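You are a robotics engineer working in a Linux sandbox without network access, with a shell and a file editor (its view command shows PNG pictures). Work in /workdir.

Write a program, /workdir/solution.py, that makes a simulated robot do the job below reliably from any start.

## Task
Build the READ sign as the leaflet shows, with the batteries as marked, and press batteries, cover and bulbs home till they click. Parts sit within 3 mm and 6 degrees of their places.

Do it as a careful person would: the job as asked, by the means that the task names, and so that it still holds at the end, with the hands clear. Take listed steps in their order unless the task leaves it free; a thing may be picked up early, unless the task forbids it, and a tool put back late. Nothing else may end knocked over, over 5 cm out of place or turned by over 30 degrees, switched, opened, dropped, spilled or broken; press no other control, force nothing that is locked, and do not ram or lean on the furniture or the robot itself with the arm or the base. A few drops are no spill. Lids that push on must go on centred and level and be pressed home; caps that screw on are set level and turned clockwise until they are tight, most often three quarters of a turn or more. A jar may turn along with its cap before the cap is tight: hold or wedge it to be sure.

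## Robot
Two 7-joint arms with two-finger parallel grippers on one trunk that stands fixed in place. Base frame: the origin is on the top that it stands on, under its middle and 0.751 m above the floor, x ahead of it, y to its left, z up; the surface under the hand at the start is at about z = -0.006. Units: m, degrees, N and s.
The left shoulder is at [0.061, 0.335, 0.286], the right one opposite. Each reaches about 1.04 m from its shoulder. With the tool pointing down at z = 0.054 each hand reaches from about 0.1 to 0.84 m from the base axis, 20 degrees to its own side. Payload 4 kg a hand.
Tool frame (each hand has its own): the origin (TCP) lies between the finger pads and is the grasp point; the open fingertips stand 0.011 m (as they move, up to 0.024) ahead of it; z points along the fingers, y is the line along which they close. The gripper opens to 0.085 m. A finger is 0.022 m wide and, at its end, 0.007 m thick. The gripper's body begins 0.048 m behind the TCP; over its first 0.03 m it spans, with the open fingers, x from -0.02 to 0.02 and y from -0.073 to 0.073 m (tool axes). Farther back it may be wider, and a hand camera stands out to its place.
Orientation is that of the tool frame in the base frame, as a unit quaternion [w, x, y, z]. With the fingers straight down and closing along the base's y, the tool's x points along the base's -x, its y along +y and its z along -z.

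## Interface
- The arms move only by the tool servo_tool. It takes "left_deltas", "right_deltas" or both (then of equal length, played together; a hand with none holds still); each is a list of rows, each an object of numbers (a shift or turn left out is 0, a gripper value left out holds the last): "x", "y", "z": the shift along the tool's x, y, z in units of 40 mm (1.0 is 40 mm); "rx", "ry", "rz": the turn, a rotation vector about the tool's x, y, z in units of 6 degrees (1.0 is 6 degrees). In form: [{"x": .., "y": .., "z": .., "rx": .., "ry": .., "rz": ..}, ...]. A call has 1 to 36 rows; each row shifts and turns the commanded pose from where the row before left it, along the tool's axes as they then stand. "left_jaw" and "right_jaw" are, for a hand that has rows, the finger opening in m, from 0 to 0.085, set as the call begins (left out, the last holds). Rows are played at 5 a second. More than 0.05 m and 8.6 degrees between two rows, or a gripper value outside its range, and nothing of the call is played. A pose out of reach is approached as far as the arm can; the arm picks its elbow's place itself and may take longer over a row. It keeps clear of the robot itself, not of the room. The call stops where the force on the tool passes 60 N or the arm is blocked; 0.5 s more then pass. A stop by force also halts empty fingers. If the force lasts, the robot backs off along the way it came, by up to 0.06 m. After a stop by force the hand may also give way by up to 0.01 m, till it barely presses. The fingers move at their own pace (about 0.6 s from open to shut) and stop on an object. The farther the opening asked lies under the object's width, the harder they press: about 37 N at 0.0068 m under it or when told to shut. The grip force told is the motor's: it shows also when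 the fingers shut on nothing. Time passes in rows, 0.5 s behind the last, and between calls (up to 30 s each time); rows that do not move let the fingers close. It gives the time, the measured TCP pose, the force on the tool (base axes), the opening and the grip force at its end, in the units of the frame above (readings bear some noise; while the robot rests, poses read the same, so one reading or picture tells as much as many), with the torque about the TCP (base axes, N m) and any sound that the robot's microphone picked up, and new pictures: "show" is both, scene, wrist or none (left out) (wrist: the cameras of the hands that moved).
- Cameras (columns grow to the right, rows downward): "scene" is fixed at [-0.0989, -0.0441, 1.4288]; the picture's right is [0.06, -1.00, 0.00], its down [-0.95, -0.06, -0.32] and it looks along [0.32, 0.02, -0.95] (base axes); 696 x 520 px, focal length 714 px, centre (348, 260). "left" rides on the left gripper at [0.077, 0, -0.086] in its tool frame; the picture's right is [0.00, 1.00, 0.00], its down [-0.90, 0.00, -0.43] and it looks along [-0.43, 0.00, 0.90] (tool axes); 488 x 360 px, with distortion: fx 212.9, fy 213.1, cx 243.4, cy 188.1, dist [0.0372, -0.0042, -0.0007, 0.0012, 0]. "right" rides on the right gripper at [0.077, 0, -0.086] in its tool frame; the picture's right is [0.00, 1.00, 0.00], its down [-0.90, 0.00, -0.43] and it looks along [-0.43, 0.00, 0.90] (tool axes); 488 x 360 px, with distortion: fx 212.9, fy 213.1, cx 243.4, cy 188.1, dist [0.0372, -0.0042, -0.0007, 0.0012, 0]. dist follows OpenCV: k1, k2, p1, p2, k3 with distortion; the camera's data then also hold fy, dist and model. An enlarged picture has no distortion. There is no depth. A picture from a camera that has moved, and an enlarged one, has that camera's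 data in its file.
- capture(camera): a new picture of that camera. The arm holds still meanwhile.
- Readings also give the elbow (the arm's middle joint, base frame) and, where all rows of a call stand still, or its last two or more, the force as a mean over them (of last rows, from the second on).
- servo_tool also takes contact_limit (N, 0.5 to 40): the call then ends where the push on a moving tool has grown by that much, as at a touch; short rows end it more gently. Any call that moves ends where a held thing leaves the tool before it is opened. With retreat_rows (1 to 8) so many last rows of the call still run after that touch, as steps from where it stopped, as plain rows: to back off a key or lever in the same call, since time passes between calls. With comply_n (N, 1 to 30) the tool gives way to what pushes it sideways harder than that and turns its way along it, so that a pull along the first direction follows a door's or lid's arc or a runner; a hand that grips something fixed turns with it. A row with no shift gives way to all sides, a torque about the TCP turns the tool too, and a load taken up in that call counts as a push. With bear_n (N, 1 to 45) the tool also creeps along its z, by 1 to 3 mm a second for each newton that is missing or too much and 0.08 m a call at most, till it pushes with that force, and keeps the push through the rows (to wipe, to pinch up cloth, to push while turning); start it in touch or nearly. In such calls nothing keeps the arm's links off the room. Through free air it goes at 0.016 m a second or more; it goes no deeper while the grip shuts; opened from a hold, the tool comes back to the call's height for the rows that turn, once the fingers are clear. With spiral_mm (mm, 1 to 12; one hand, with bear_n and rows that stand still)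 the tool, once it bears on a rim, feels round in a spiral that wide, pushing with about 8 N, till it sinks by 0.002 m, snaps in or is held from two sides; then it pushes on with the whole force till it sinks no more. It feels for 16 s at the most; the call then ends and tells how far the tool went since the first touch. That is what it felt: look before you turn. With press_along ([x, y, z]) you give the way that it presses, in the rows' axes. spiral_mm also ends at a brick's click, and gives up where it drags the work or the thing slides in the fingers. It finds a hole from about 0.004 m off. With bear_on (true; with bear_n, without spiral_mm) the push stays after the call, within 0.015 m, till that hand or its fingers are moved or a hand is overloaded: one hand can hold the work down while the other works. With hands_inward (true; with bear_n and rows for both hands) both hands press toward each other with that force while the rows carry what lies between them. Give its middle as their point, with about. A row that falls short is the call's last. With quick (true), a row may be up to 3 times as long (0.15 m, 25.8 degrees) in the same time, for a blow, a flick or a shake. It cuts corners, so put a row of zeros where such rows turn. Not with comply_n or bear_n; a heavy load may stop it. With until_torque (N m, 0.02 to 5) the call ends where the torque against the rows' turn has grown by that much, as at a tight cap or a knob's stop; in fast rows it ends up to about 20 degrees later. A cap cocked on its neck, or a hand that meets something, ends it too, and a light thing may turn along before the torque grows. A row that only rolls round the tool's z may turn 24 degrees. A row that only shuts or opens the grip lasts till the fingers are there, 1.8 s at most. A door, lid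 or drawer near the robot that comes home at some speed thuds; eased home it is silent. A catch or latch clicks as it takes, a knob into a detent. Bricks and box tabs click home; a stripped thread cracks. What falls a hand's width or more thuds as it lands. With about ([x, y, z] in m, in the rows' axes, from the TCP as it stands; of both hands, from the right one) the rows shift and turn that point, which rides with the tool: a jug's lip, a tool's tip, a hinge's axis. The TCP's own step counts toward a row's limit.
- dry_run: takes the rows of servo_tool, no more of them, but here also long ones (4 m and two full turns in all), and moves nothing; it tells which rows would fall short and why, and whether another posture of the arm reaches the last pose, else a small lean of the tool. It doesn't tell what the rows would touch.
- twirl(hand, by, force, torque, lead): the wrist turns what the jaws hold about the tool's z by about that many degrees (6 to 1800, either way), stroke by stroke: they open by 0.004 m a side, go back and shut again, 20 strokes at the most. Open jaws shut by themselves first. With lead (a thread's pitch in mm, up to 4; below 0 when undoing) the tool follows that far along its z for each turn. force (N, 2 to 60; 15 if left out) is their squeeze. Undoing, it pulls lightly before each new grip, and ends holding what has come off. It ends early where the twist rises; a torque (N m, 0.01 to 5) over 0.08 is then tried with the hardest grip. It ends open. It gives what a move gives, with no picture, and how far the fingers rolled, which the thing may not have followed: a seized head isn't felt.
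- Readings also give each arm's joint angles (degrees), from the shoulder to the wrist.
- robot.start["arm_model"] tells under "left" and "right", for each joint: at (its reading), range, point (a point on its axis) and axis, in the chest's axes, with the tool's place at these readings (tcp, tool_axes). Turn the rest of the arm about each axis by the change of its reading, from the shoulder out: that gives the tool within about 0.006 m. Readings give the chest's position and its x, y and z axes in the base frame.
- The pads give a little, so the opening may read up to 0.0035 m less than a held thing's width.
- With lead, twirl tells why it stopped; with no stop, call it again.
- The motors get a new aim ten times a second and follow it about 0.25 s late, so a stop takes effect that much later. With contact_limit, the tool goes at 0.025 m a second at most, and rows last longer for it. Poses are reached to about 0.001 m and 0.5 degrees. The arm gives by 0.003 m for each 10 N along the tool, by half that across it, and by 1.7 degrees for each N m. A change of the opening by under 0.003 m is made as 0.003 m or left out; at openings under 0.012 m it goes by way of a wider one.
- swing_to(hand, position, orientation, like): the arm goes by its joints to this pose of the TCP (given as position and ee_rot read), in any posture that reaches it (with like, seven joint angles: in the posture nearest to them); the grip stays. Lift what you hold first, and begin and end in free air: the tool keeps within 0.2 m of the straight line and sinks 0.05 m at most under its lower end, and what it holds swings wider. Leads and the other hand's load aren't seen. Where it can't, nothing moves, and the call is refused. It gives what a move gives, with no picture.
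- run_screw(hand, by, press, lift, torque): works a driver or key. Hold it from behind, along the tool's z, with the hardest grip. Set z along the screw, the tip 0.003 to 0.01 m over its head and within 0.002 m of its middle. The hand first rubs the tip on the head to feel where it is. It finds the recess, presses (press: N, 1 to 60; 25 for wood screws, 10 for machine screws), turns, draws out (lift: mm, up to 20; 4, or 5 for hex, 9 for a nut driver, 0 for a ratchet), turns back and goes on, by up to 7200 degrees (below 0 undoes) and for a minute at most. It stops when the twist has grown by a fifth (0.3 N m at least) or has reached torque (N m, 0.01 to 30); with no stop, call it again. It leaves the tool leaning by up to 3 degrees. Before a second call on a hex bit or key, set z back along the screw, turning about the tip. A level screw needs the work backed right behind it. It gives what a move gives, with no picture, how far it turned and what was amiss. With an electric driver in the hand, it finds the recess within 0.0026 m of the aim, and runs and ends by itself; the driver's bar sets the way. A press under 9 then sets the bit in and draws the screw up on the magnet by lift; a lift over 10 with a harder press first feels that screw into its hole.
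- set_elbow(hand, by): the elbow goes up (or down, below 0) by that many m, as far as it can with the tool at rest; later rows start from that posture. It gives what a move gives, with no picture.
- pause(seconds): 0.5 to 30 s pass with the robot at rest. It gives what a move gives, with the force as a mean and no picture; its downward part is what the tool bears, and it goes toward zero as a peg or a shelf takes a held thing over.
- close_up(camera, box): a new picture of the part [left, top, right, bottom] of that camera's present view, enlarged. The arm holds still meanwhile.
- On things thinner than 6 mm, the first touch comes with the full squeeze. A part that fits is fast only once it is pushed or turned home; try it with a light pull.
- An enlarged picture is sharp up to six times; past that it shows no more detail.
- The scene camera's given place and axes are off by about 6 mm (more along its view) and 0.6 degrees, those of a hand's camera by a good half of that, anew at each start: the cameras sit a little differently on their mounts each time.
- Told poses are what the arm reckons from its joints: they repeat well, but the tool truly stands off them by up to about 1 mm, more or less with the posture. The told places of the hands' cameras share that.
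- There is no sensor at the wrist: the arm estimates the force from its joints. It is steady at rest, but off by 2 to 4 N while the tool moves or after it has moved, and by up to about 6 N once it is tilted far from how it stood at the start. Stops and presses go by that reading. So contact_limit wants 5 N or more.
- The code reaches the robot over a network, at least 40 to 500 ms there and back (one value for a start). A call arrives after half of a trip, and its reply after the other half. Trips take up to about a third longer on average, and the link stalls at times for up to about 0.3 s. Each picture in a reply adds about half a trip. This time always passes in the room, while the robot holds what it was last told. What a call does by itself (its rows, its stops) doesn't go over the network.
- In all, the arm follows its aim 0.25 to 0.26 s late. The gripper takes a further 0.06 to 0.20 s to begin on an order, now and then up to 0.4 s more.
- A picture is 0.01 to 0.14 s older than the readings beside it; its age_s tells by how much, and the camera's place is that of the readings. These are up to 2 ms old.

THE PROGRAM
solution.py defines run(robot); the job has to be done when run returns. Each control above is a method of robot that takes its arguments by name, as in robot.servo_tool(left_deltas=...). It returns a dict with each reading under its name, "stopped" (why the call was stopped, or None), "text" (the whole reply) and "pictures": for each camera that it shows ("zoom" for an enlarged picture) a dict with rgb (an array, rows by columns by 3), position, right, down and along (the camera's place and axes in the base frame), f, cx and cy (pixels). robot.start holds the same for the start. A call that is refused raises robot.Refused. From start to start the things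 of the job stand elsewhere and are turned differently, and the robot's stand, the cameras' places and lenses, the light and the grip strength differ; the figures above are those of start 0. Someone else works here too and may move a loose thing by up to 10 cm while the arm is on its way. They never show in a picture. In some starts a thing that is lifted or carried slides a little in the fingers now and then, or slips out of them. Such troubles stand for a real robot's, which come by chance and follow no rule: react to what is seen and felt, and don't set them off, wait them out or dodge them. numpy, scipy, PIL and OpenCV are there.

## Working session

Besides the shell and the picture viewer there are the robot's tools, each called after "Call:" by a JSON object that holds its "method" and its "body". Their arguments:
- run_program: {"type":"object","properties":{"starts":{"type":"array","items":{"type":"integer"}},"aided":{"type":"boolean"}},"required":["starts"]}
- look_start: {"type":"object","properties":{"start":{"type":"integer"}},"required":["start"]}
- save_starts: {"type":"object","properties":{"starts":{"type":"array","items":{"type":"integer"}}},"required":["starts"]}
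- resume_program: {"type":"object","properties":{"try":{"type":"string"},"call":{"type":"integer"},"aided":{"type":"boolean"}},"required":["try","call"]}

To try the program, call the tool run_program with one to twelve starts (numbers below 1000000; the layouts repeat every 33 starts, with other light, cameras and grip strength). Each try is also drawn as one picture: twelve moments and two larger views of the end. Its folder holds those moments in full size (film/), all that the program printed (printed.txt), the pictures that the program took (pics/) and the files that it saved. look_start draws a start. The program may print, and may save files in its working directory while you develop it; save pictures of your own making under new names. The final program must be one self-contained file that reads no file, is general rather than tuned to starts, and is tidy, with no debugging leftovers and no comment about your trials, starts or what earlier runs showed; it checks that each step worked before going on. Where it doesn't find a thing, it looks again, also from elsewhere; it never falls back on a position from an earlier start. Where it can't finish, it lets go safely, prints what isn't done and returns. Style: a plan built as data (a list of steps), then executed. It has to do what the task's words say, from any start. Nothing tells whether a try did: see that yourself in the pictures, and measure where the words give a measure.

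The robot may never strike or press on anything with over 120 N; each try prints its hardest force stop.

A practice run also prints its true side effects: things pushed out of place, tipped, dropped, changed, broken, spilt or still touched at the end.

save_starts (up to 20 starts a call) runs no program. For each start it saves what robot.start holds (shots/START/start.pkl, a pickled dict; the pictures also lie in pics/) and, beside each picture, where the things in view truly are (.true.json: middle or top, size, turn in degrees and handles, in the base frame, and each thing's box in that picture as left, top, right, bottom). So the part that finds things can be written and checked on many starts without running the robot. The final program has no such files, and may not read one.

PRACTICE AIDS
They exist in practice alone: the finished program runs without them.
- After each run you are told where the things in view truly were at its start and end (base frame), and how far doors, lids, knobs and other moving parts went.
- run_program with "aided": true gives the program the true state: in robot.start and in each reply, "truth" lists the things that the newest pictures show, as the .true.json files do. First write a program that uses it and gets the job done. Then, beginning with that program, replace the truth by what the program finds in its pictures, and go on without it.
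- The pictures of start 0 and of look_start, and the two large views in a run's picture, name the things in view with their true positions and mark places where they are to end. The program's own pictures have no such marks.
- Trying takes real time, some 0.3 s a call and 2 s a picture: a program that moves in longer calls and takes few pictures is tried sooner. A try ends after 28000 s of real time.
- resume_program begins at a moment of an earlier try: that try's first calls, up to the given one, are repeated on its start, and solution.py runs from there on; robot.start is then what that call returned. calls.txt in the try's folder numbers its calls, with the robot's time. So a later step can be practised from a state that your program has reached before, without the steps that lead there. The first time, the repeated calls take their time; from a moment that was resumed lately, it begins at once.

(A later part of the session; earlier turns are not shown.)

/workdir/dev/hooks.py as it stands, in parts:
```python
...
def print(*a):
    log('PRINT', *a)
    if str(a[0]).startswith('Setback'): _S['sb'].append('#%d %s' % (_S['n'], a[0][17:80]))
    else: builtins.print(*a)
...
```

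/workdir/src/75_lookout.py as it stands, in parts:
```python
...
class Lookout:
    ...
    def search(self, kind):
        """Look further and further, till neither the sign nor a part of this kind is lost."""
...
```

```bash
cd /workdir; dev/lg 97 | sed -n 690,882p | cut -c1-170
```

```text
 measure S137 <teal bulb [345.8 264.3 27. ] z[12 40]> . -> True 1s
 review S138 . -> None 0s
 move S139 <teal bulb [345.8 264.3 27. ] z[12 40]> . . -> <left lean 19/7 w24+12 tip[-1.2 0. -9.4] c2.3> 0s
 pick <left lean 19/7 w24+12 tip[-1.2 0. -9.4] c2.3>
 #708 servo l t1544 [334.6 264.2 162.2] F[2.5, 1.2, -0.1] w35.6 {'left_jaw': 0.036} 
 #709 swing l t1546 [363.1 278.6 102.2] [ -3 29 0 116 -15 51 -26] off0 w35.6 
 review S140 . -> None 0s
 #712 servo l t1548 [349.5 267.5 56.1] F[0.0, 0.9, -0.7] w36.0 
 #713 servo l t1550 [349.9 267.8 40.8] F[1.7, -1.5, -0.5] w35.6 
 #714 servo l t1551 [349.9 267.8 40.8] F[1.6, -1.5, 0.2] w22.7 {'left_jaw': 0.0} 
 #715 servo l t1553 [349.7 268.2 55.7] F[1.4, -0.1, -0.9] w22.7 
 #716 servo l t1555 [362.8 278.8 103.3] F[0.8, -0.5, -2.0] w22.7 
 insert <left lean 19/7 w24+12 tip[-1.2 0. -9.4] c2.3>
 goal_for S141 <left lean 19/7 w24+12 tip[-1.2 0. -9.4] c2.3> . . 0.0028 -> . 0s
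 #717 swing l t1560 [180.9 56.1 99.1] [ 55 22 -5 126 -5 35 29] off2 w22.7 
 #718 swing l t1565 [ 118.3 -166.3 94.8] [ 86 36 0 97 8 41 119] off1 w22.7 
 #719 swing l t1567 [ 238.6 -165.7 95.2] [ 70 39 -3 93 9 42 132] off2 w22.7 
 #720 servo l t1569 [ 238.9 -166.7 76.2] F[0.7, -0.2, -1.6] w22.7 
 #721 swing r t1571 [ 320.9 -270.1 199.6] [ -7 27 0 106 -17 81 71] off0 w28.8 
 #724 swing r t1574 [ 240.2 -328.4 169.8] [-49 35 0 126 -27 74 33] off0 w28.8 
 #727 swing r t1578 [ 269.7 -560. 300.2] [-50 1 -3 106 0 72 77] off3 w28.8 
 fit_held S142 teal bulb <fit [68 31 48]/[87 49 61]> in tool [-0.1 0.1 0.5] [ 0.3 13.5 -0. ] sign 0.91 [ 0.1 -0.1] 0.03 1s
 goal_for S143 <left lean 19/20 w24+12 tip[-3.1 0. -8.5] c2.3> . . 0.0028 -> . 0s
 #730 servo l t1580 [ 235.5 -164.6 76. ] F[1.7, -0.2, -0.3] w22.7 
 #731 swing r t1583 [ 309.1 -272.9 203.5] [ -9 19 -1 114 -17 73 104] off1 w28.8 
 #734 swing r t1586 [ 208.1 -282.7 116. ] [-51 47 0 136 -32 59 76] off0 w28.8 
 #737 swing r t1589 [ 269.8 -560.2 300.6] [-46 1 1 106 0 71 78] off1 w28.8 
 fit_held S144 teal bulb <fit [64 28 70]/[83 56 81]> in tool [-0.2 0.1 -0.2] [-0.1 -0.1 0.1] sign 0.96 [0.1 0.1] 0.01 1s
 goal_for S145 <left lean 19/20 w24+12 tip[-3.1 0.2 -9. ] c2.3> . . 0.0028 -> . 0s
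 #740 servo l t1590 [ 235.9 -164.7 74.6] F[1.7, -0.6, -3.2] w22.7 
 lower <left lean 19/20 w24+12 tip[-3.1 0.2 -9. ] c2.3>
 #741 servo l t1594 [ 235.6 -164.8 55.2] F[1.0, 1.2, 0.1] w22.7 TOUCH
 #742 servo l t1595 [ 235.6 -164.8 55.3] F[1.0, 1.2, 0.0] w22.7 
 lower -> 0.0012 0s
 #743 servo l t1597 [ 235.9 -165. 55. ] F[-0.4, 5.6, 13.3] w22.7 {'bear_n': 14} 
 #744 servo l t1599 [ 236. -165.1 54.7] F[-0.5, 6.5, 24.6] w22.7 {'bear_n': 24} 
 #745 servo l t1600 [ 235.7 -164.8 53. ] F[0.6, 5.7, 32.1] w22.7 {'bear_n': 33} {'heard': 'snap'}
 let_go <left lean 19/20 w24+12 tip[-3.1 0.2 -9. ] c2.3>
 #746 servo l t1602 [ 235.4 -164.4 53. ] F[1.9, 0.6, -1.9] w28.8 {'left_jaw': 0.029} 
 #747 servo l t1604 [ 227.6 -157. 79.1] F[0.7, 0.2, -2.6] w28.8 
work_on seat13
 inspect <purple bulb [466.3 211.2 10. ] z[78 90]>
 #748 swing l t1608 [ 295.3 -194.1 211. ] [ 72 22 7 110 -1 10 76] off1 w28.8 
 #749 swing l t1614 [439.6 220.7 143. ] [ -5 20 0 129 -62 33 -32] off1 w28.8 
 #752 swing l t1620 [438.8 202.7 143.3] [ 40 29 -1 111 39 54 24] off1 w28.8 
 #755 swing l t1623 [411.1 243.1 128.6] [ 10 18 -1 124 -4 29 22] off1 w28.8 
 track_sign S146 . -> False 0s
 measure S147 <purple bulb [466.2 211.9 10.5] z[75 91]> . -> True 2s
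 review S148 . -> None 0s
 move S149 <purple bulb [466.2 211.9 10.5] z[75 91]> . . -> <left lean 59/15 w24+12 tip[-1.4 -0. -8.2] c7.8> 1s
 pick <left lean 59/15 w24+12 tip[-1.4 -0. -8.2] c7.8>
 #758 servo l t1627 [411. 242.9 128.5] F[1.5, 0.9, -0.6] w36.0 {'left_jaw': 0.036} 
 #759 swing l t1634 [464. 268.1 62.4] [-42 59 -22 105 -41 55 149] off1 w36.0 
 review S150 . -> None 0s
 #762 servo l t1637 [465.3 224.8 37.7] F[0.7, 1.8, -0.7] w36.0 
 #763 servo l t1639 [466.1 224.9 22.3] F[0.3, -0.2, -0.5] w36.0 
 #764 servo l t1640 [466. 224.9 22.2] F[0.1, -0.2, -0.4] w22.7 {'left_jaw': 0.0} 
 #765 servo l t1641 [465.5 225. 37.2] F[2.8, 1.9, -2.7] w22.7 
 #766 servo l t1644 [464.6 267.7 61.9] F[1.5, -0.3, -2.2] w22.7 
 insert <left lean 59/15 w24+12 tip[-1.4 -0. -8.2] c7.8>
 goal_for S151 <left lean 59/15 w24+12 tip[-1.4 -0. -8.2] c7.8> . . 0.0028 -> . 0s
 #767 servo l t1647 [463. 315.7 89.9] F[2.2, 0.4, -1.9] w22.7 
 #768 swing l t1652 [228.3 264.4 234.2] [-17 43 -22 105 -9 98 146] off0 w22.7 
 #769 swing l t1656 [171.1 -72.5 214.6] [ 66 20 -7 100 0 59 118] off1 w22.7 
 #770 swing l t1658 [ 233.6 -202. 95.2] [ 73 38 -3 95 17 33 136] off4 w22.7 
 #771 servo l t1660 [ 233.4 -201.4 76.4] F[0.6, 0.4, -1.3] w22.7 
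 #772 swing r t1663 [ 230.2 -326. 116.1] [-43 31 0 133 -27 56 122] off0 w28.8 
 #775 swing r t1666 [ 237.7 -334.9 99.7] [-44 52 -1 118 -23 72 84] off1 w28.8 
 #778 swing r t1669 [ 270.2 -559.5 300.5] [-47 1 0 106 0 72 77] off0 w28.8 
 fit_held S152 purple bulb <fit [42 39 67]/[81 71 85]> in tool [ 0.4 -0. 1. ] [-0.2 0.4 0.1] sign 0.88 [-3.4 1.8] -1.38 1s
 goal_for S153 <left lean 59/15 w24+12 tip[-1.1 -0. -6.8] c7.8> . . 0.0028 -> . 0s
 #781 servo l t1672 [ 228.2 -197.9 78.4] F[1.7, -0.4, -2.6] w22.7 
 #782 swing r t1674 [ 204.4 -321.9 112.5] [-53 40 0 134 -26 58 101] off0 w28.8 
 #785 swing r t1677 [ 303.1 -310.1 203.7] [-14 19 0 113 -15 75 109] off0 w28.8 
 #788 swing r t1680 [ 269.9 -560.1 300.4] [-44 1 3 106 0 72 78] off3 w28.8 
 fit_held S154 purple bulb <fit [48 66 29]/[79 83 52]> in tool [-0.3 -0.1 0.1] [-0.1 0.4 0. ] sign 0.96 [-0.2 0.1] 0.07 1s
 goal_for S155 <left lean 59/16 w24+12 tip[-1.3 0. -6.8] c7.8> . . 0.0028 -> . 0s
 #791 servo l t1682 [ 228.2 -198. 78.4] F[1.5, -1.0, -2.7] w22.7 
 lower <left lean 59/16 w24+12 tip[-1.3 0. -6.8] c7.8>
 #792 servo l t1686 [ 227.7 -198.1 58.1] F[0.7, 0.0, -1.3] w22.7 TOUCH
 #793 servo l t1686 [ 227.8 -198.1 58.1] F[0.7, 0.2, -1.6] w22.7 
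 lower -> 0.0012 0s
 #794 servo l t1688 [ 228. -198.5 57.8] F[-0.2, 5.7, 13.8] w22.7 {'bear_n': 14} 
 #795 servo l t1690 [ 228.3 -198.5 57.4] F[0.4, 6.0, 24.4] w22.7 {'bear_n': 24} 
 #796 servo l t1692 [ 228. -197.8 56.2] F[2.1, 4.3, 30.5] w22.7 {'bear_n': 33} {'heard': 'snap'}
 let_go <left lean 59/16 w24+12 tip[-1.3 0. -6.8] c7.8>
 #797 servo l t1694 [ 227.1 -197.1 56.3] F[2.2, -0.9, -0.7] w29.2 {'left_jaw': 0.029} 
 #798 servo l t1696 [ 223.7 -188.2 76.1] F[0.9, -1.0, -2.2] w29.2 
work_on seat14
 inspect <purple bulb [429.9 299.1 10.3] z[ 76 104]>
 #799 swing l t1703 [193.4 60.1 144.6] [ 51 10 -4 132 -12 31 22] off0 w29.2 
 #800 swing l t1707 [403.2 307.7 143.2] [-23 19 1 131 -54 41 -23] off1 w29.2 
 #803 swing l t1712 [433.7 279.7 145.8] [ 30 26 -1 116 40 52 60] off1 w29.2 
 #806 swing l t1716 [399.1 331.4 138.4] [ -3 22 0 114 -5 49 37] off0 w29.2 
 track_sign S156 . -> False 0s
 measure S157 <purple bulb [430.3 299.6 10.4] z[ 76 103]> . -> True 2s
 review S158 . -> None 0s
 move S159 <purple bulb [430.3 299.6 10.4] z[ 76 103]> . . -> <left lean 20/57 w24+12 tip[ 6.1 -0. 0.2] c11.4> 2s
 pick <left lean 20/57 w24+12 tip[ 6.1 -0. 0.2] c11.4>
 #809 servo l t1720 [399. 331.4 138.5] F[1.0, -2.1, -0.9] w36.0 {'left_jaw': 0.036} 
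 #810 swing l t1724 [432.7 327.2 89.1] [-36 36 -31 113 -1 40 99] off0 w36.0 
 review S160 . -> None 0s
 #813 servo l t1727 [431. 309.5 42.7] F[-0.5, -1.2, 0.1] w36.0 
 #814 servo l t1728 [430.7 309.1 27.4] F[2.3, -0.2, -1.5] w36.0 
 #815 servo l t1730 [430.8 309.2 27.6] F[1.7, 0.3, -1.9] w23.0 {'left_jaw': 0.0} 
 #816 servo l t1731 [431.2 310. 42.6] F[1.6, -1.0, -2.5] w23.0 
 #817 servo l t1733 [433. 326.5 89.5] F[0.4, 0.5, -2.1] w23.0 
 insert <left lean 20/57 w24+12 tip[ 6.1 -0. 0.2] c11.4>
 goal_for S161 <left lean 20/57 w24+12 tip[ 6.1 -0. 0.2] c11.4> . . 0.0028 -> . 0s
 #818 swing l t1738 [395. 43. 166.1] [ 33 40 -32 86 35 80 79] off0 w23.0 
 #819 swing l t1742 [ 216.9 -238.8 213.8] [ 83 41 -25 100 87 71 62] off0 w23.0 
 #820 swing l t1743 [ 217.3 -239. 92.9] [ 86 55 -21 102 96 70 45] off0 w23.0 
 #821 servo l t1745 [ 217. -239.1 74.8] F[-1.0, 1.6, -0.2] w23.0 
 #822 swing r t1748 [ 232.8 -332.5 151.4] [-36 30 0 124 -20 69 45] off0 w28.8 
 #825 swing r t1752 [ 272.9 -193. 173.6] [ 28 46 -16 93 10 98 1] off0 w28.8 
 #826 swing r t1753 [257.7 -97.2 182.1] [ 49 51 -22 82 20 107 -12] off0 w28.8 
 #829 swing r t1759 [ 270.1 -560.1 299.9] [-42 1 5 106 0 72 78] off5 w28.8 
 fit_held S162 purple bulb <fit [80 67 26]/[93 88 40]> in tool [1.5 0.1 0.6] [-0.2 -1.8 -0.5] sign 0.86 [-1.5 2.4] -0.92 1s
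 goal_for S163 <left lean 20/56 w24+12 tip[ 6.6 -0.5 1.9] c11.4> . . 0.0028 -> . 0s
 #832 servo l t1761 [ 214.3 -235.8 76.5] F[0.9, 0.2, -1.1] w23.0 
 #833 swing r t1764 [ 229.2 -328.3 151.1] [-37 30 -1 125 -19 69 44] off1 w28.8 
 #836 swing r t1766 [ 235.7 -269.7 194.2] [-13 31 -9 114 -12 83 25] off0 w28.8 
 #837 swing r t1769 [254.3 -92.9 181.3] [ 50 51 -21 82 20 107 -12] off1 w28.8 
 #840 swing r t1775 [ 269.9 -560.3 300.4] [-42 1 6 106 0 72 78] off6 w28.8 
 fit_held S164 purple bulb <fit [79 66 28]/[93 87 43]> in tool [-0.4 -0.1 0. ] [-0. 0.4 0.2] sign 0.97 [-0.2 -0. ] 0.01 1s
 goal_for S165 <left lean 20/56 w24+12 tip[ 6.3 -0.5 1.8] c11.4> . . 0.0028 -> . 0s
 #843 servo l t1777 [ 213.9 -235.3 76.8] F[1.2, 0.3, -2.9] w23.0 
 lower <left lean 20/56 w24+12 tip[ 6.3 -0.5 1.8] c11.4>
 #844 servo l t1781 [ 214.2 -235.2 56.5] F[0.3, 0.2, -0.9] w23.0 TOUCH
 #845 servo l t1782 [ 214.2 -235.2 56.5] F[0.3, 0.2, -0.9] w23.0 
 lower -> 0.0010 0s
 #846 servo l t1783 [ 213.9 -235.6 56. ] F[-1.6, 4.0, 13.9] w23.0 {'bear_n': 14} 
 #847 servo l t1785 [ 213.8 -235.5 54.7] F[-1.1, 4.8, 23.8] w23.0 {'bear_n': 24} {'heard': 'snap'}
 let_go <left lean 20/56 w24+12 tip[ 6.3 -0.5 1.8] c11.4>
 #848 servo l t1787 [ 213.9 -235.3 54.6] F[-0.2, -0.7, -1.6] w28.8 {'left_jaw': 0.029} 
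 #849 servo l t1789 [ 178.3 -216.3 64. ] F[0.5, -0.4, 0.5] w28.8 
work_on seat3
 inspect <letter R [297.7 15.1 61.4] z[ 89 175]>
 #850 swing l t1792 [ 163.3 -148.2 169.6] [ 76 42 -36 90 55 79 77] off0 w28.8 
 #851 swing l t1797 [337.7 59.8 184.8] [-16 20 -58 124 5 26 137] off2 w28.8 
 #854 swing l t1803 [301.7 -3.9 198.7] [67 36 -1 84 20 84 46] off1 w28.8 
 #857 swing l t1806 [314.3 70.5 185.6] [ 30 25 -1 102 -18 68 36] off1 w28.8 
 track_sign S166 . -> True 0s sign [-6.2 2. 0. ] -1.86
 measure S167 <letter E [287.2 -62.2 61.6] z[ 89 173]> . -> True 3s
 measure S168 <letter R [295.2 17.2 61.3] z[ 90 173]> . -> True 4s
 review S169 . -> None 0s
work_on seat4
 inspect <letter E [287.2 -62.2 61.6] z[ 89 173]>
 #860 swing l t1817 [269.9 559.8 299.9] [-39 1 8 106 0 72 78] off7 w28.8 
 #861 swing r t1821 [294.6 -73. 201.4] [ 29 24 -42 106 31 70 35] off0 w28.8 
 #864 swing r t1828 [292.3 -82. 200.1] [-75 -14 -86 138 -66 44 -84] off1 w28.8 
 #867 swing r t1833 [281.9 -94. 197.6] [ 3 24 -40 107 0 64 -13] off1 w28.8 
 track_sign S170 . -> True 0s sign [0.7 0.4 0. ] -0.05
 measure S171 <letter A [ 279.9 -141.6 61.3] z[ 89 174]> . -> True 8s
 measure S172 <letter E [287.8 -62. 61.6] z[ 90 173]> . -> True 3s
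 review S173 . -> None <letter D None> 0s
PRINT Setback with the letter E: the letter E or something near it has moved
 #870 swing r t1850 [ 269.8 -560.1 299.5] [-50 2 -2 106 0 72 77] off2 w28.8 
work_on seat4
 #871 swing r t1855 [ 225.8 -151.6 244.9] [ 30 20 -56 114 31 85 -6] off0 w28.8 
 #873 swing r t1860 [ 233.4 -245.9 258.2] [ 2 -26 0 137 -16 56 -87] off2 w28.8 
 #875 swing r t1864 [ 316.7 -222.9 261.7] [ 15 11 -2 104 -4 80 -15] off2 w28.8 
 review S174 . -> None 0s
 discover S175 . -> None <letter D [ 272.7 -221.1 62.1] z[ 91 172]> 6s
 inspect <letter E [287.8 -62. 61.6] z[ 90 173]>
 #877 swing r t1874 [263.2 -82.6 197.1] [ 65 15 -2 114 20 60 12] off2 w28.8 
 #880 swing r t1881 [ 316.3 -103.7 190.4] [ 18 5 3 138 -59 34 -115] off3 w28.8 
 #883 swing r t1884 [282.5 -28.7 197. ] [ 44 27 0 95 -11 74 -69] off0 w28.8 
 track_sign S176 . -> True 0s sign [-0.1 -0.1 0. ] 0.10
 measure S177 <letter A [ 279.8 -141.7 61.1] z[ 89 174]> . -> True 8s
 measure S178 <letter E [287.8 -62.1 61.4] z[ 90 173]> . -> True 2s
 review S179 . -> None 0s
work_on seat5
 inspect <letter A [ 279.8 -141.7 61.1] z[ 89 174]>
 #886 swing r t1898 [ 200.6 -135.2 172.6] [ 79 13 -3 128 27 57 -68] off3 w28.8 
 #889 swing r t1902 [ 288.5 -132.5 200.7] [ 41 -2 9 134 -14 32 -142] off9 w28.8 
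 #892 swing r t1906 [297.2 -84.8 185.2] [ 38 28 0 98 -8 75 -93] off0 w28.8 
 track_sign S180 . -> True 0s sign [ 0.2 -0.1 0. ] 0.04
 measure S181 <letter D [ 271.7 -221. 60. ] z[ 90 173]> . -> True 4s
 measure S182 <letter A [ 280.1 -141.4 61.2] z[ 89 173]> . -> True 9s
 review S183 . -> None 0s
work_on seat6
 inspect <letter D [ 271.7 -221. 60. ] z[ 90 173]>
 #895 swing r t1922 [ 194.5 -154.2 146.4] [ 82 21 -1 128 26 58 -131] off1 w28.8 
 #898 swing r t1926 [ 205.8 -235.6 154. ] [ 25 19 37 135 -29 64 -108] off1 w28.8 
 #899 swing r t1928 [ 309.7 -290.1 171.6] [ 6 19 50 137 -48 67 -99] off1 w28.8 
 #902 swing r t1931 [ 267.2 -187.4 195. ] [ 29 15 1 115 -6 68 -53] off1 w28.8 
 track_sign S184 . -> True 0s sign [-0.3 -0.5 0. ] 0.04
 measure S185 <letter D [ 271.5 -221.4 60.3] z[ 89 173]> . -> True 4s
 review S186 . -> None 0s
finish 
 #905 swing r t1943 [ 270.2 -560.3 300. ] [-41 1 7 106 0 72 78] off7 w28.8 
PRINT The sign is built.
```

View /workdir/runs/031_start97/film.png

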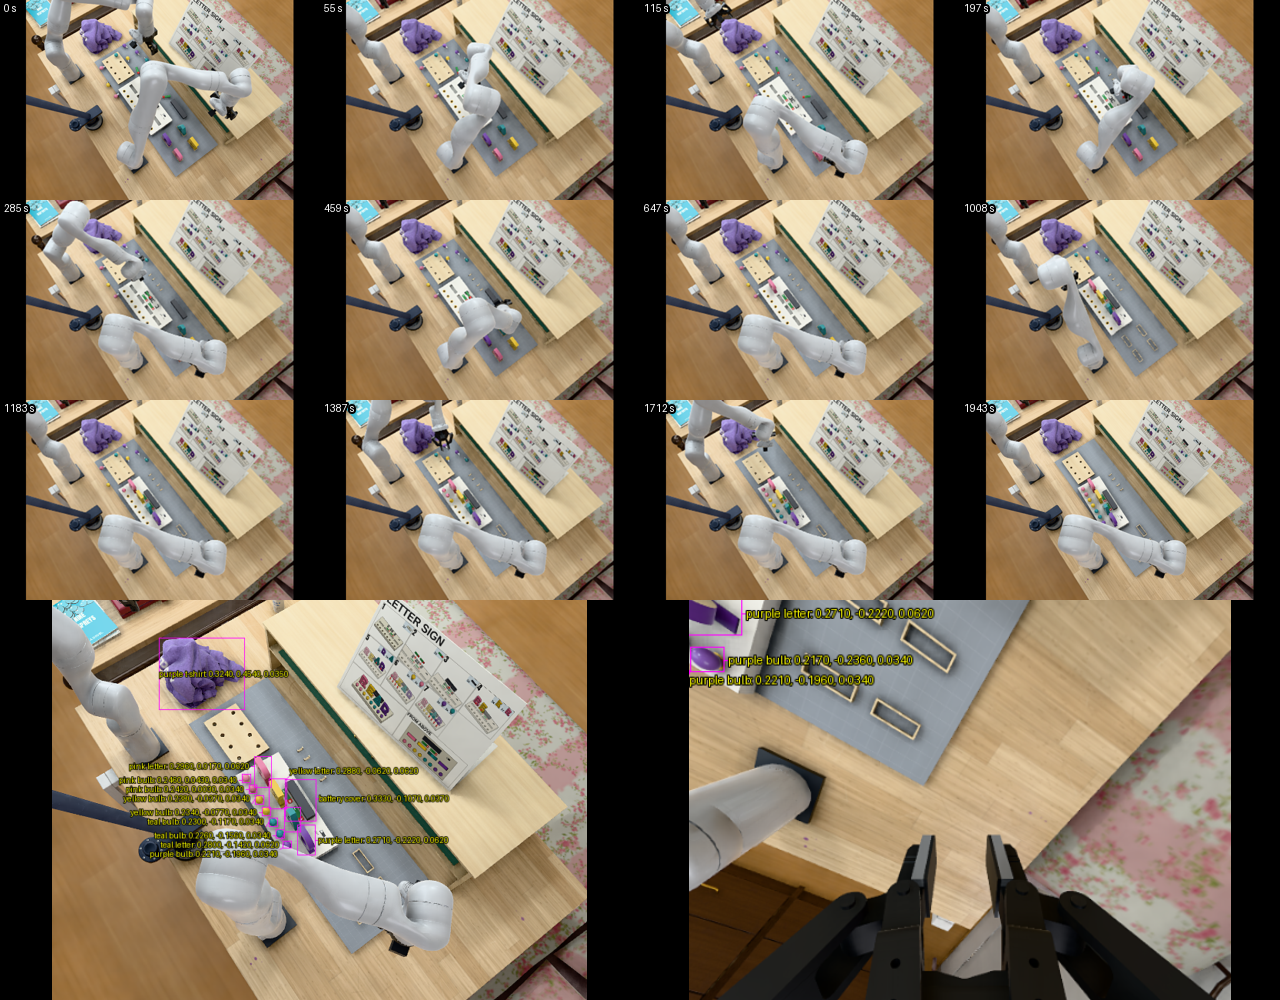

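```bash
cd /workdir; for d in runs/031_* runs/026_*; do echo $d; grep -E "fit_held|track_sign" $d/log.txt | python3 -c "
import sys,re
for l in sys.stdin:
    m=re.search(r'sign (?:[\d.]+ )?\[([^\]]*)\] (-?[\d.]+)',l)
    if m:
        v=[float(x) for x in m.group(1).split()]
        if abs(float(m.group(2)))>0.4 or max(map(abs,v))>1.8: print('   ',re.sub(r'<fit[^>]*>','',l.strip())[:140])
"; done
```

```text
runs/031_start105
runs/031_start77
    track_sign S39 . -> True 0s sign [ 0.7 -1.6  0. ] -0.47
    fit_held S45 letter E  in tool [-0.2  0.  -0.3] [ 0.  -0.2 -0.1] sign 1.00 [-0.6  1.3] 0.47 1s
runs/031_start78
    track_sign S2 . -> True 0s sign [ 3.5 -0.5  0. ] -0.05
    fit_held S38 cover  in tool [ 4.7 -0.2  3.7] [ 0.7  1.8 -0.7] sign 0.96 [-2.9 -0.3] 0.06 1s
    track_sign S42 . -> True 0s sign [ 2.3 -0.6  0. ] 0.55
    fit_held S48 letter R  in tool [-0.5 -0.4  0.4] [-0.1  0.1 -0.1] sign 0.99 [-2.2  1. ] -0.50 1s
    track_sign S53 . -> True 0s sign [ 3.2 -0.7  0. ] -0.07
    fit_held S59 letter E  in tool [0.6 0.2 0. ] [-0.1 -0.3 -0.3] sign 0.99 [-1.5  2.6] 0.02 1s
    track_sign S61 . -> True 0s sign [-1.7 -2.   0. ] 0.09
    track_sign S64 . -> True 0s sign [ 3.  -1.6  0. ] -0.04
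    fit_held S70 letter A  in tool [ 3.5  0.3 -0.5] [-0.2  0.1 -0.3] sign 1.00 [-1.9  3.3] 0.02 1s
    track_sign S75 . -> True 0s sign [-0.3 -2.4  0. ] 0.01
    fit_held S81 letter D  in tool [ 2.7  0.6 -0.6] [-0.5  0.4  0.2] sign 0.99 [0.5 2.9] 0.09 1s
    fit_held S89 letter D  in tool [ 1.8  0.2 -2.5] [-0.2  0.2 -0.3] sign 0.98 [-0.6 -2.6] 0.07 1s
    fit_held S101 pink bulb  in tool [ 1.6 -0.1 -1.2] [-1.9  0.6  2.6] sign 0.98 [-2.7  0.8] -0.06 1s
    fit_held S109 pink bulb  in tool [-0.6  0.1  1. ] [ 0.1 -0.5  0.1] sign 0.98 [2.3 0.5] 0.12 1s
    fit_held S160 purple bulb  in tool [-0.3 -0.5  3.5] [-0.1 -0.2  0.2] sign 0.85 [ 2.9 -0.1] -0.34 1s
    track_sign S162 . -> True 0s sign [-3.8 -0.2  0. ] 0.12
    track_sign S182 . -> True 0s sign [ 2.4 -2.5  0. ] -0.02
runs/031_start79
    track_sign S37 . -> True 0s sign [-2.1 -1.   0. ] -0.15
    fit_held S43 letter R  in tool [ 0.3 -0.3  1.3] [ 0.2  0.1 -0. ] sign 0.99 [2.6 2. ] 0.19 1s
    track_sign S105 . -> True 0s sign [ 2.2 -0.6  0. ] 0.02
    fit_held S111 yellow bulb  in tool [-0.1 -0.4  1. ] [ 1.  -0.1 -0.5] sign 0.91 [-2.2  0.9] -0.05 1s
    track_sign S129 . -> True 0s sign [ 1.9 -1.2  0. ] -0.09
    fit_held S135 purple bulb  in tool [-0.2  0.   0.5] [-0.8  1.1  1.2] sign 0.92 [-2.4  0.9] 0.05 1s
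runs/031_start80
    track_sign S53 . -> True 0s sign [1.5 0.4 0. ] -1.01
    fit_held S59 letter R  in tool [ 0.4 -0.7  0.9] [ 0.2  0.1 -0.1] sign 0.98 [-1.4 -0.6] 0.95 1s
    fit_held S70 letter E  in tool [-1.  -0.4  6. ] [-0.1 -0.3 -0.1] sign 0.99 [-2.3 -1.2] 0.14 1s
    track_sign S77 . -> True 0s sign [2.1 0.1 0. ] 0.07
runs/031_start82
    track_sign S34 . -> True 0s sign [-2.  -1.4  0. ] -0.44
    fit_held S40 letter R  in tool [ 0.2 -0.4  0.3] [0.2 0.1 0.1] sign 0.99 [2.3 1.6] 0.39 1s
runs/031_start84
runs/031_start90
runs/031_start91
    track_sign S77 . -> True 0s sign [ 0.5 -1.9  0. ] 0.17
    fit_held S83 pink bulb  in tool [-1.4  0.2  0.9] [-0.   2.6  0. ] sign 0.90 [-0.9  2.4] -0.22 1s
runs/031_start95
    track_sign S164 . -> True 0s sign [-2.1 -0.1  0. ] 0.10
runs/031_start96
    track_sign S92 . -> True 0s sign [-1.2 -2.7  0. ] -0.07
    fit_held S99 pink bulb  in tool [-0.1 -0.   0.3] [ 1.1 -0.8  0.8] sign 0.88 [0.6 2.4] -0.06 1s
    track_sign S160 . -> True 0s sign [ 0.9 -2.5  0. ] -0.05
    fit_held S166 purple bulb  in tool [-0.6  0.6  0.3] [-0.1 -1.6  0.1] sign 0.92 [0.3 3.4] -0.02 1s
runs/031_start97
    fit_held S152 purple bulb  in tool [ 0.4 -0.   1. ] [-0.2  0.4  0.1] sign 0.88 [-3.4  1.8] -1.38 1s
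    fit_held S162 purple bulb  in tool [1.5 0.1 0.6] [-0.2 -1.8 -0.5] sign 0.86 [-1.5  2.4] -0.92 1s
    track_sign S166 . -> True 0s sign [-6.2  2.   0. ] -1.86
runs/026_start62
    fit_held S8 battery  in tool [-0.4 -0.6  1.1] [-0.   0.3 -0. ] sign 0.98 [0.4 2. ] 0.07 1s
runs/026_start66
    track_sign S33 . -> True 0s sign [-0.2 -1.   0. ] -0.63
    fit_held S39 letter R  in tool [ 0.3 -0.3  1.3] [-0.  -0.2 -0.1] sign 0.99 [0.1 0.9] 0.65 1s
runs/026_start67
    track_sign S18 . -> True 0s sign [-0.8  2.   0. ] 0.54
runs/026_start68
runs/026_start69
runs/026_start70
    track_sign S10 . -> True 0s sign [-2.2 -1.6  0. ] -0.12
    fit_held S24 battery  in tool [ 0.6  0.2 -0.3] [ 0.  -0.1  0.4] sign 0.95 [2.1 0.6] 0.22 1s
    fit_held S146 teal bulb  in tool [-1.3  0.8 -0. ] [ 0.6 -1.  -0.3] sign 0.96 [-1.9  0.1] -0.00 1s
runs/026_start71
    track_sign S143 . -> True 0s sign [-2.2  2.8  0. ] -0.97
runs/026_start72
runs/026_start73
runs/026_start74
    track_sign S50 . -> True 0s sign [0.1 1.5 0. ] -0.41
    fit_held S56 letter R  in tool [-0.4 -0.3  0.2] [0.2 0.1 0.1] sign 0.99 [ 0.2 -0.3] 0.43 1s
    track_sign S94 . -> True 0s sign [ 1.1 -2.3  0. ] 0.17
    fit_held S105 pink bulb  in tool [-0.5 -0.6  0.5] [-1.3 -0.6 -1.1] sign 0.93 [-1.7  2.6] -0.16 1s
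runs/026_start75
    track_sign S31 . -> True 0s sign [0.2 3.8 0. ] -0.46
    fit_held S37 letter R  in tool [-0.8 -0.3  0.8] [ 0.1  0.2 -0.2] sign 1.00 [-2.1 -4. ] 0.34 1s
    fit_held S50 letter E  in tool [-0.2 -0.  -0.2] [-0.2  0.3 -0.1] sign 1.00 [-1.7 -2. ] -0.06 1s
    track_sign S66 . -> True 0s sign [-2.3 -1.6  0. ] -0.02
    track_sign S73 . -> True 0s sign [2.9 1.7 0. ] 0.09
    track_sign S124 . -> True 0s sign [-3.1  0.1  0. ] 0.05
    fit_held S130 teal bulb  in tool [-1.  -0.3 -0.6] [ 6.8 -5.9 -0.8] sign 0.89 [2.2 0.1] -0.11 1s
    track_sign S142 . -> True 0s sign [-2.  -0.2  0. ] 0.03
    fit_held S155 purple bulb  in tool [-0.1 -0.3 -0.2] [ 0.3 -0.7 -0.2] sign 0.96 [2.3 0.3] -0.06 1s
runs/026_start76
    fit_held S43 letter R  in tool [ 0.8 -0.3  0.8] [ 0.1 -0.1  0. ] sign 0.96 [ 0.3 -1.9] 0.35 1s
```

```bash
cd /workdir; cat src/50_rig.py
```

```text
# ---------------------------------------------------------------- moving and looking

SWIVELS = np.array([0.0, -18, 18, -36, 36, -55, 55])
SIGHT_LINE = turn(Y, -8) @ Z  # in the tool frame; the fingers are not in its way
PARKED = {"left": pose([0.27, 0.56, 0.3], turn(Z, -30) @ DOWN),
          "right": pose([0.27, -0.56, 0.3], turn(Z, 30) @ DOWN)}
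MARGINS = (0.018, 0.01, 0.005)
NO_LOAD = np.zeros((0, 4))
SIDEWAYS_GIVE = 0.0005  # how far an arm gives for each newton


class Setback(Exception):
    """A step did not work out this time."""


class Roadmap:
    """Ways between two postures of an arm, by stops beside the straight line and farther off."""
    START, GOAL = 0, 1
    DETOURS = combinations([0, -0.055, -0.12, 0.07], [0], [0, 0.035, 0.075, 0.12, 0.19]).T
    CHANCE = np.random.default_rng(0)

    def __init__(self, arm, start, goal, body, solids, margin):
        self.arm, self.body, self.solids, self.margin = arm, body, solids, margin
        direct = np.linspace(start, goal, 5)
        tools = arm.forward(direct)[2]
        line = pose(np.linspace(*place_of(tools[[0, -1]]), len(direct)), axes_of(tools))
        stops, reached = arm.follow(np.repeat(direct[:, None], len(self.DETOURS), 1),
                                    shifted(line[:, None], self.DETOURS), 8)
        scatter = self.CHANCE.normal([0, -8, 0, -15, 0, 5, 0], [30, 15, 10, 18, 25, 25, 25], (len(direct), 40, 7))
        stops = np.vstack([direct[1:-1], stops[reached], *(direct[:, None] + scatter)])
        wrist_bend = np.max(stops[:, [WRIST]] * np.sign([start[WRIST], goal[WRIST]]), 1)
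        stops = stops[(wrist_bend > 3) & (arm.slack(stops).min(1) > 3) & (self.room(stops)[0] > margin)]
        self.stops = np.vstack([start, goal, stops])
        self.tools = arm.forward(self.stops)[2]
        places = place_of(self.tools)
        self.lengths = (20 + np.abs(self.stops - self.stops[:, None]).max(-1)
                        + norm((places - places[:, None]) * [60, 60, 400]))
        self.passed = set()

    def room(self, joints):
        points, _, tools = self.arm.forward(joints)
        return np.minimum(clearance(moved_balls(tools, self.body), self.solids + self.arm.foot(), 0.04),
                          clearance(self.arm.link_balls(points), self.solids, 0.04)), place_of(tools)

    def passable(self, a, b):
        """Whether the robot takes a leg as it is and keeps the margin there.

        The margin widens in the middle of a long leg and narrows toward the two ends of the way.
        """
        if (a, b) not in self.passed:
            first, last = self.stops[[a, b]]
            room, track = self.room(np.linspace(first, last, int(np.abs(last - first).max() / 2) + 8))
            gone, left = norm(track - track[0]), norm(track - track[-1])
            needed = self.margin * (1 + ramp(np.minimum(gone, left), 0.02, 0.2))
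            if a == self.START:
                needed = np.minimum(needed, room[0] - 0.002 + 0.15 * gone)
            if b == self.GOAL:
                needed = np.minimum(needed, max(room[-1] - 0.002, 0.002) + 0.15 * left)
            bulge = norm(track[:, None] - np.linspace(track[0], track[-1], 20)).min(1).max()
            sag = track[[0, -1], 2].min() - track[:, 2].min()
            if np.any(room < needed) or bulge > 0.17 or sag > 0.04:
                self.block(a, b)
                return False
            self.passed.add((a, b))
        return True

    def block(self, a, b):
        """Rule a leg out, and trust its two stops a little less."""
        self.lengths[a, b] = np.inf
        self.lengths[:, [a, b]] += 6

    def next_stop(self, here):
        """The next stop on a short clear way to the goal; None if no such way turns up."""
        for _ in range(400 * self.passable(self.GOAL, self.GOAL)):
            _, onward = dijkstra(self.lengths.T, indices=self.GOAL, return_predecessors=True)
            way = [here]
            while onward[way[-1]] >= 0:
                way.append(onward[way[-1]])
            if way[-1] != self.GOAL:
                break
            if all(self.passable(a, b) for a, b in zip(way, way[1:])):
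                return way[1]
        return None


class Rig:
    """The robot's controls, in terms of poses in the base frame."""

    def __init__(self, robot):
        self.robot, self.state = robot, robot.start
        chest = pose(self.state["chest position"], rotation(rotation_vector(np.array(self.state["chest axes"]).T)))
        self.arms = {hand: Arm(self.state["arm_model"][hand], chest) for hand in HANDS}
        self.aim = {hand: self.tool(hand) for hand in HANDS}
        self.lens = {hand: self.state["pictures"][hand] for hand in HANDS}
        self.mount = {hand: inverse(self.tool(hand)) @ self.told_camera(self.lens[hand]) for hand in HANDS}
        self.mount_error = {hand: pose() for hand in HANDS}
        self.tint = {hand: np.ones(3) for hand in HANDS}
        self.load = {hand: NO_LOAD for hand in HANDS}
        self.trail = {hand: [] for hand in HANDS}  # the poses and postures that it has swung from
        self.clicks = 0

    def take_in(self, reply):
        self.state = reply
        self.clicks += any(sound in str(reply.get("heard")) for sound in ("snap", "click"))

    def tool(self, hand):
        axes = Rotation.from_quat(self.state[f"{hand}_ee_rot"], scalar_first=True).as_matrix()
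        return pose(self.state[f"{hand}_position"], axes)

    def joints(self, hand):
        return np.array(self.state[f"{hand}_joint angles"])

    def jaw(self, hand):
        return self.state[f"{hand}_width"]

    def force(self, hand):
        return np.array(self.state[f"{hand}_ft_force"])

    def body(self, hand):
        return np.vstack([hand_balls(self.jaw(hand)), self.load[hand]])

    def gripper(self, hand):
        return [solid.within(self.tool(hand)) for solid in gripper_solids(self.jaw(hand))]

    def limb(self, hand):
        return self.arms[hand].solids(self.joints(hand)) + self.gripper(hand)

    def stand(self):
        return CAMERA_MAST + self.arms["left"].foot() + self.arms["right"].foot()

    def berth(self):
        return [solid.grown(0.0065) for solid in CAMERA_MAST] + self.arms["left"].berth() + self.arms["right"].berth()

    # Short, straight moves.

    def servo(self, hand, rows, jaw=None, **options):
        if jaw is not None:
            options[f"{hand}_jaw"] = float(np.clip(jaw, 0, WIDEST_JAW))
        try:
            self.take_in(self.robot.servo_tool(**{f"{hand}_deltas": rows}, **options))
        except self.robot.Refused as refusal:
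            raise Setback(f"a move was refused: {refusal}") from refusal
        if self.state["stopped"] or "bear_n" in options:
            self.aim[hand] = self.tool(hand)

    def glide(self, hand, target, step=0.02, **options):
        """Go straight to a pose; tells whether nothing stopped the hand."""
        change = inverse(self.aim[hand]) @ target
        shift, twist = place_of(change), rotation_vector(axes_of(change))
        count = int(np.clip(np.ceil(max(norm(shift) / step, norm(twist) / 5)), 1, 36))
        rows = [dict(zip(("x", "y", "z", "rx", "ry", "rz"),
                         np.r_[shift @ rotation(twist * i / count) / 0.04 / count, twist / 6 / count].tolist()))
                for i in range(count)]
        self.servo(hand, rows, **options)
        distance, angle = gap(self.tool(hand), target)
        arrived = not self.state["stopped"] and distance < 0.004 and angle < 3
        self.aim[hand] = target if arrived else self.tool(hand)
        return arrived

    def hold(self, hand, rows=1, jaw=None):
        self.servo(hand, [{"x": 0.0}] * rows, jaw)

    def bear(self, hand, force, rows, shift=ORIGIN, **options):
        """Push straight down, however the hand leans, and meanwhile go by a shift."""
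        axes = axes_of(self.aim[hand])
        row = dict(zip("xyz", (shift @ axes / 0.04 / rows).tolist()))
        self.servo(hand, [row] * rows, bear_n=force, press_along=(-Z @ axes).tolist(), **options)

    def press_home(self, hand, forces):
        """Push with one force after the other till something clicks, and ease the sideways push in between."""
        clicks, idle = self.clicks, self.force(hand)
        for force in forces:
            if self.clicks == clicks:
                self.bear(hand, force, 6, SIDEWAYS_GIVE * np.clip(self.force(hand) - idle, -8, 8) * [1, 1, 0])

    # Long moves, by the joints.

    def best_postures(self, hand, targets, solids, near=None):
        """For each target the best joint angles and their cost, which is infinite out of reach."""
        arm = self.arms[hand]
        joints, reached = arm.postures(targets, SWIVELS)
        if len(self.load[hand]) and self.joints(hand)[WRIST] < 0:  # a loaded wrist stays bent the way it is
            joints[..., 4:] = arm.bent_back(joints[..., 4:])
        slack = arm.slack(joints) / [15, 10, 15, 3, 15, 6, 10]
        room = clearance(arm.link_balls(arm.forward(joints)[0]),
                         solids + CAMERA_MAST + [BEHIND_MAST] + self.arms[OTHER[hand]].foot())
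        cost = ((SWIVELS / 45) ** 2 + np.sum(ramp(slack, 3, 1) ** 2, -1) + ramp(room, 0.06, 0.02)
                + 4 * ramp(np.abs(joints[..., 0]), 90, 150) + 2 * ramp(joints[..., ELBOW], 100, 20) ** 2
                + 3 * ramp(np.abs(joints[..., WRIST]), 25, 5) ** 2)
        if near is not None:
            cost += np.abs(joints - near).max(-1) / 150
        cost[~reached | (slack.min(-1) < 1) | (room < 0.02) | (joints[..., ELBOW] < 20)] = np.inf
        return joints[np.arange(len(targets)), cost.argmin(1)], cost.min(1)

    def swing(self, hand, target, joints):
        origin = self.tool(hand), self.joints(hand)
        self.take_in(self.robot.swing_to(
            hand=hand, position=place_of(target).tolist(), like=joints.tolist(),
            orientation=Rotation.from_matrix(axes_of(target)).as_quat(scalar_first=True).tolist()))
        self.trail[hand].append(origin)
        arrived = not self.state["stopped"] and gap(self.tool(hand), target)[0] < 0.006
        self.aim[hand] = target if arrived else self.tool(hand)
        if not arrived:
            raise Setback(f"the {hand} arm stopped on its way: {self.state['stopped']}")

    def travel(self, hand, target, joints, solids, margins=MARGINS):
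        """Go round everything to a pose, with the first of the margins that leaves a way; tells whether one did."""
        other = OTHER[hand]
        around = (solids + CAMERA_MAST + self.arms[other].foot()
                  + [solid.grown(0.012) for solid in self.limb(other)])
        refusals = 0
        for margin in margins:
            roadmap = Roadmap(self.arms[hand], self.joints(hand), joints, self.body(hand), around, margin)
            here = roadmap.START
            while (stop := roadmap.next_stop(here)) is not None:
                try:
                    self.swing(hand, target if stop == roadmap.GOAL else roadmap.tools[stop], roadmap.stops[stop])
                    here = stop
                except self.robot.Refused:
                    roadmap.block(here, stop)
                    refusals += 1
                if here == roadmap.GOAL or refusals == 10:
                    return here == roadmap.GOAL
        return False

    def reach(self, hand, target, solids):
        """Go round everything to a pose, in the best posture; tells whether there was a way."""
        joints, cost = self.best_postures(hand, target[None], solids, self.joints(hand))
        return np.isfinite(cost[0]) and self.travel(hand, target, joints[0], solids)

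    def go(self, hand, target, solids):
        if not self.reach(hand, target, solids):
            raise Setback(f"no clear way for the {hand} arm")

    def withdraw(self, hand, solids):
        """Back out of close quarters, along the straight line that has most room."""
        tool = self.aim[hand]
        ways = unit(np.vstack([Z, Z - tool[:3, 2], -tool[:3, 2], Z + circle(0.5, 8)]))
        lines = shifted(tool, ways[:, None] * np.arange(0, 0.101, 0.005)[:, None])
        room = clearance(moved_balls(lines, self.body(hand)), solids + self.stand() + self.limb(OTHER[hand]), 0.02)
        shrinking = np.maximum.accumulate(np.maximum.accumulate(room, 1) - room, 1)
        merit = room - 10 * shrinking - 0.05 * norm(place_of(lines) - place_of(tool))
        merit[3:] -= 0.004
        target = lines[np.unravel_index(merit.argmax(), merit.shape)]
        if gap(tool, target)[0] > 0.001:
            self.glide(hand, target, 0.008, contact_limit=30)

    def park(self, hand, solids):
        """Go out of the way; out of a tight corner, back as the hand came."""
        if gap(self.tool(hand), PARKED[hand])[0] > 0.01:
            for tool, joints in self.trail[hand][:-9:-1]:
                if self.reach(hand, PARKED[hand], solids):
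                    return
                self.travel(hand, tool, joints, solids)
            self.go(hand, PARKED[hand], solids)

    # The hands' cameras.

    @staticmethod
    def told_camera(picture):
        axes = np.array([picture["right"], picture["down"], picture["along"]]).T
        return pose(picture["position"], rotation(rotation_vector(axes)))

    def eye(self, hand):
        return place_of(self.tool(hand) @ self.mount[hand])

    def lens_pixels(self, hand, tools, points):
        local = apply(inverse(tools @ self.mount[hand] @ self.mount_error[hand]), points)
        lens = self.lens[hand]
        return lens["f"] * local[..., :2] / np.maximum(local[..., 2:], 1e-3) + [lens["cx"], lens["cy"]]

    def picture(self, hand, points):
        """An enlarged picture that takes in the points."""
        whole = np.array(self.lens[hand]["rgb"].shape[1::-1])
        pixels = self.lens_pixels(hand, self.tool(hand), points).clip(0, whole)
        half = whole / 2 * np.clip((np.ptp(pixels, axis=0) / whole).max(), 1 / 6, 0.98)
        middle = np.clip((pixels.min(0) + pixels.max(0)) / 2, half, whole - half)
        shot = self.robot.close_up(camera=hand, box=np.r_[middle - half, middle + half].tolist())["pictures"]["zoom"]
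        return View(hand, np.float32(shot["rgb"] / 255 / self.tint[hand]), shot["f"],
                    np.array([shot["cx"], shot["cy"]]) - 0.5, self.told_camera(shot) @ self.mount_error[hand],
                    self.gripper(hand) + self.limb(OTHER[hand]) + self.stand())

    def in_frame(self, hand, tools, points):
        """Which points would show in the upper part of the picture, where the fingers hide nothing."""
        height, width = self.lens[hand]["rgb"].shape[:2]
        pixels = self.lens_pixels(hand, tools, points)
        return np.all((pixels > 0) & (pixels < [width, 0.58 * height]), -1)

    def viewpoints(self, hand, points, eyes, cost, solids):
        """Tool poses and postures that put the camera at one of the eyes, the best first."""
        rolls = turn(SIGHT_LINE, np.arange(0, 360, 30))
        axes = shortest_turn(DOWN @ SIGHT_LINE, points.mean(0) - eyes)[:, None] @ DOWN @ rolls
        tools = pose(eyes[:, None] - axes @ place_of(self.mount[hand]), axes).reshape(-1, 4, 4)
        cost = np.repeat(cost, len(rolls)) + 6 * (1 - self.in_frame(hand, tools, points).mean(1))
        order = np.argsort(cost, kind="stable")
        for batch in np.split(order, range(360, len(order), 360)):
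            batch = batch[clearance(moved_balls(tools[batch], self.body(hand)), solids + self.stand(), 0.04) > 0.032]
            if len(batch):
                joints, strain = self.best_postures(hand, tools[batch], solids, self.joints(hand))
                total = cost[batch] + strain
                for i in np.argsort(total)[:min(9, np.isfinite(total).sum()):4]:
                    yield tools[batch[i]], joints[i]

    def look_from(self, hand, points, eyes, cost, solids):
        """Bring the camera to the best of the eyes that it can get to, facing the points; tells whether it did."""
        other = OTHER[hand]
        is_busy = len(self.load[other]) > 0
        for tool, joints in itertools.islice(self.viewpoints(hand, points, eyes, cost,
                                                             solids + is_busy * self.limb(other)), 9):
            if self.travel(hand, tool, joints, solids, MARGINS[:1]):
                return True
            if not is_busy:
                self.park(other, solids)
            if self.travel(hand, tool, joints, solids, MARGINS[is_busy:2]):
                return True
        return False

    def look(self, hand, points, toward, distance, solids, unlike=()):
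        """Bring the camera to see the points from about this direction and distance, and from none of those."""
        eyes = eyes_round(points.mean(0), [distance, 1.35 * distance])
        offsets = eyes - points.mean(0)
        seen = in_sight(eyes[:, None], points, solids + self.stand()).mean(1)
        cost = (angle_between(offsets, toward) / 15) ** 2 + 5 * (norm(offsets) / distance - 1) + 8 * (1 - seen)
        for direction in unlike:
            cost += 25 * ramp(angle_between(offsets, direction), 45, 10) ** 2
        return self.look_from(hand, points, eyes, cost, solids)


def eyes_round(point, distances):
    """Places on domes over a point."""
    directions = [turn(Z, np.arange(count) * 360 / count) @ turn(Y, lean) @ Z
                  for lean, count in ((0, 1), (13, 6), (26, 12), (39, 16), (52, 20), (65, 24))]
    return point + np.vstack([distance * np.vstack(directions) for distance in distances])
```

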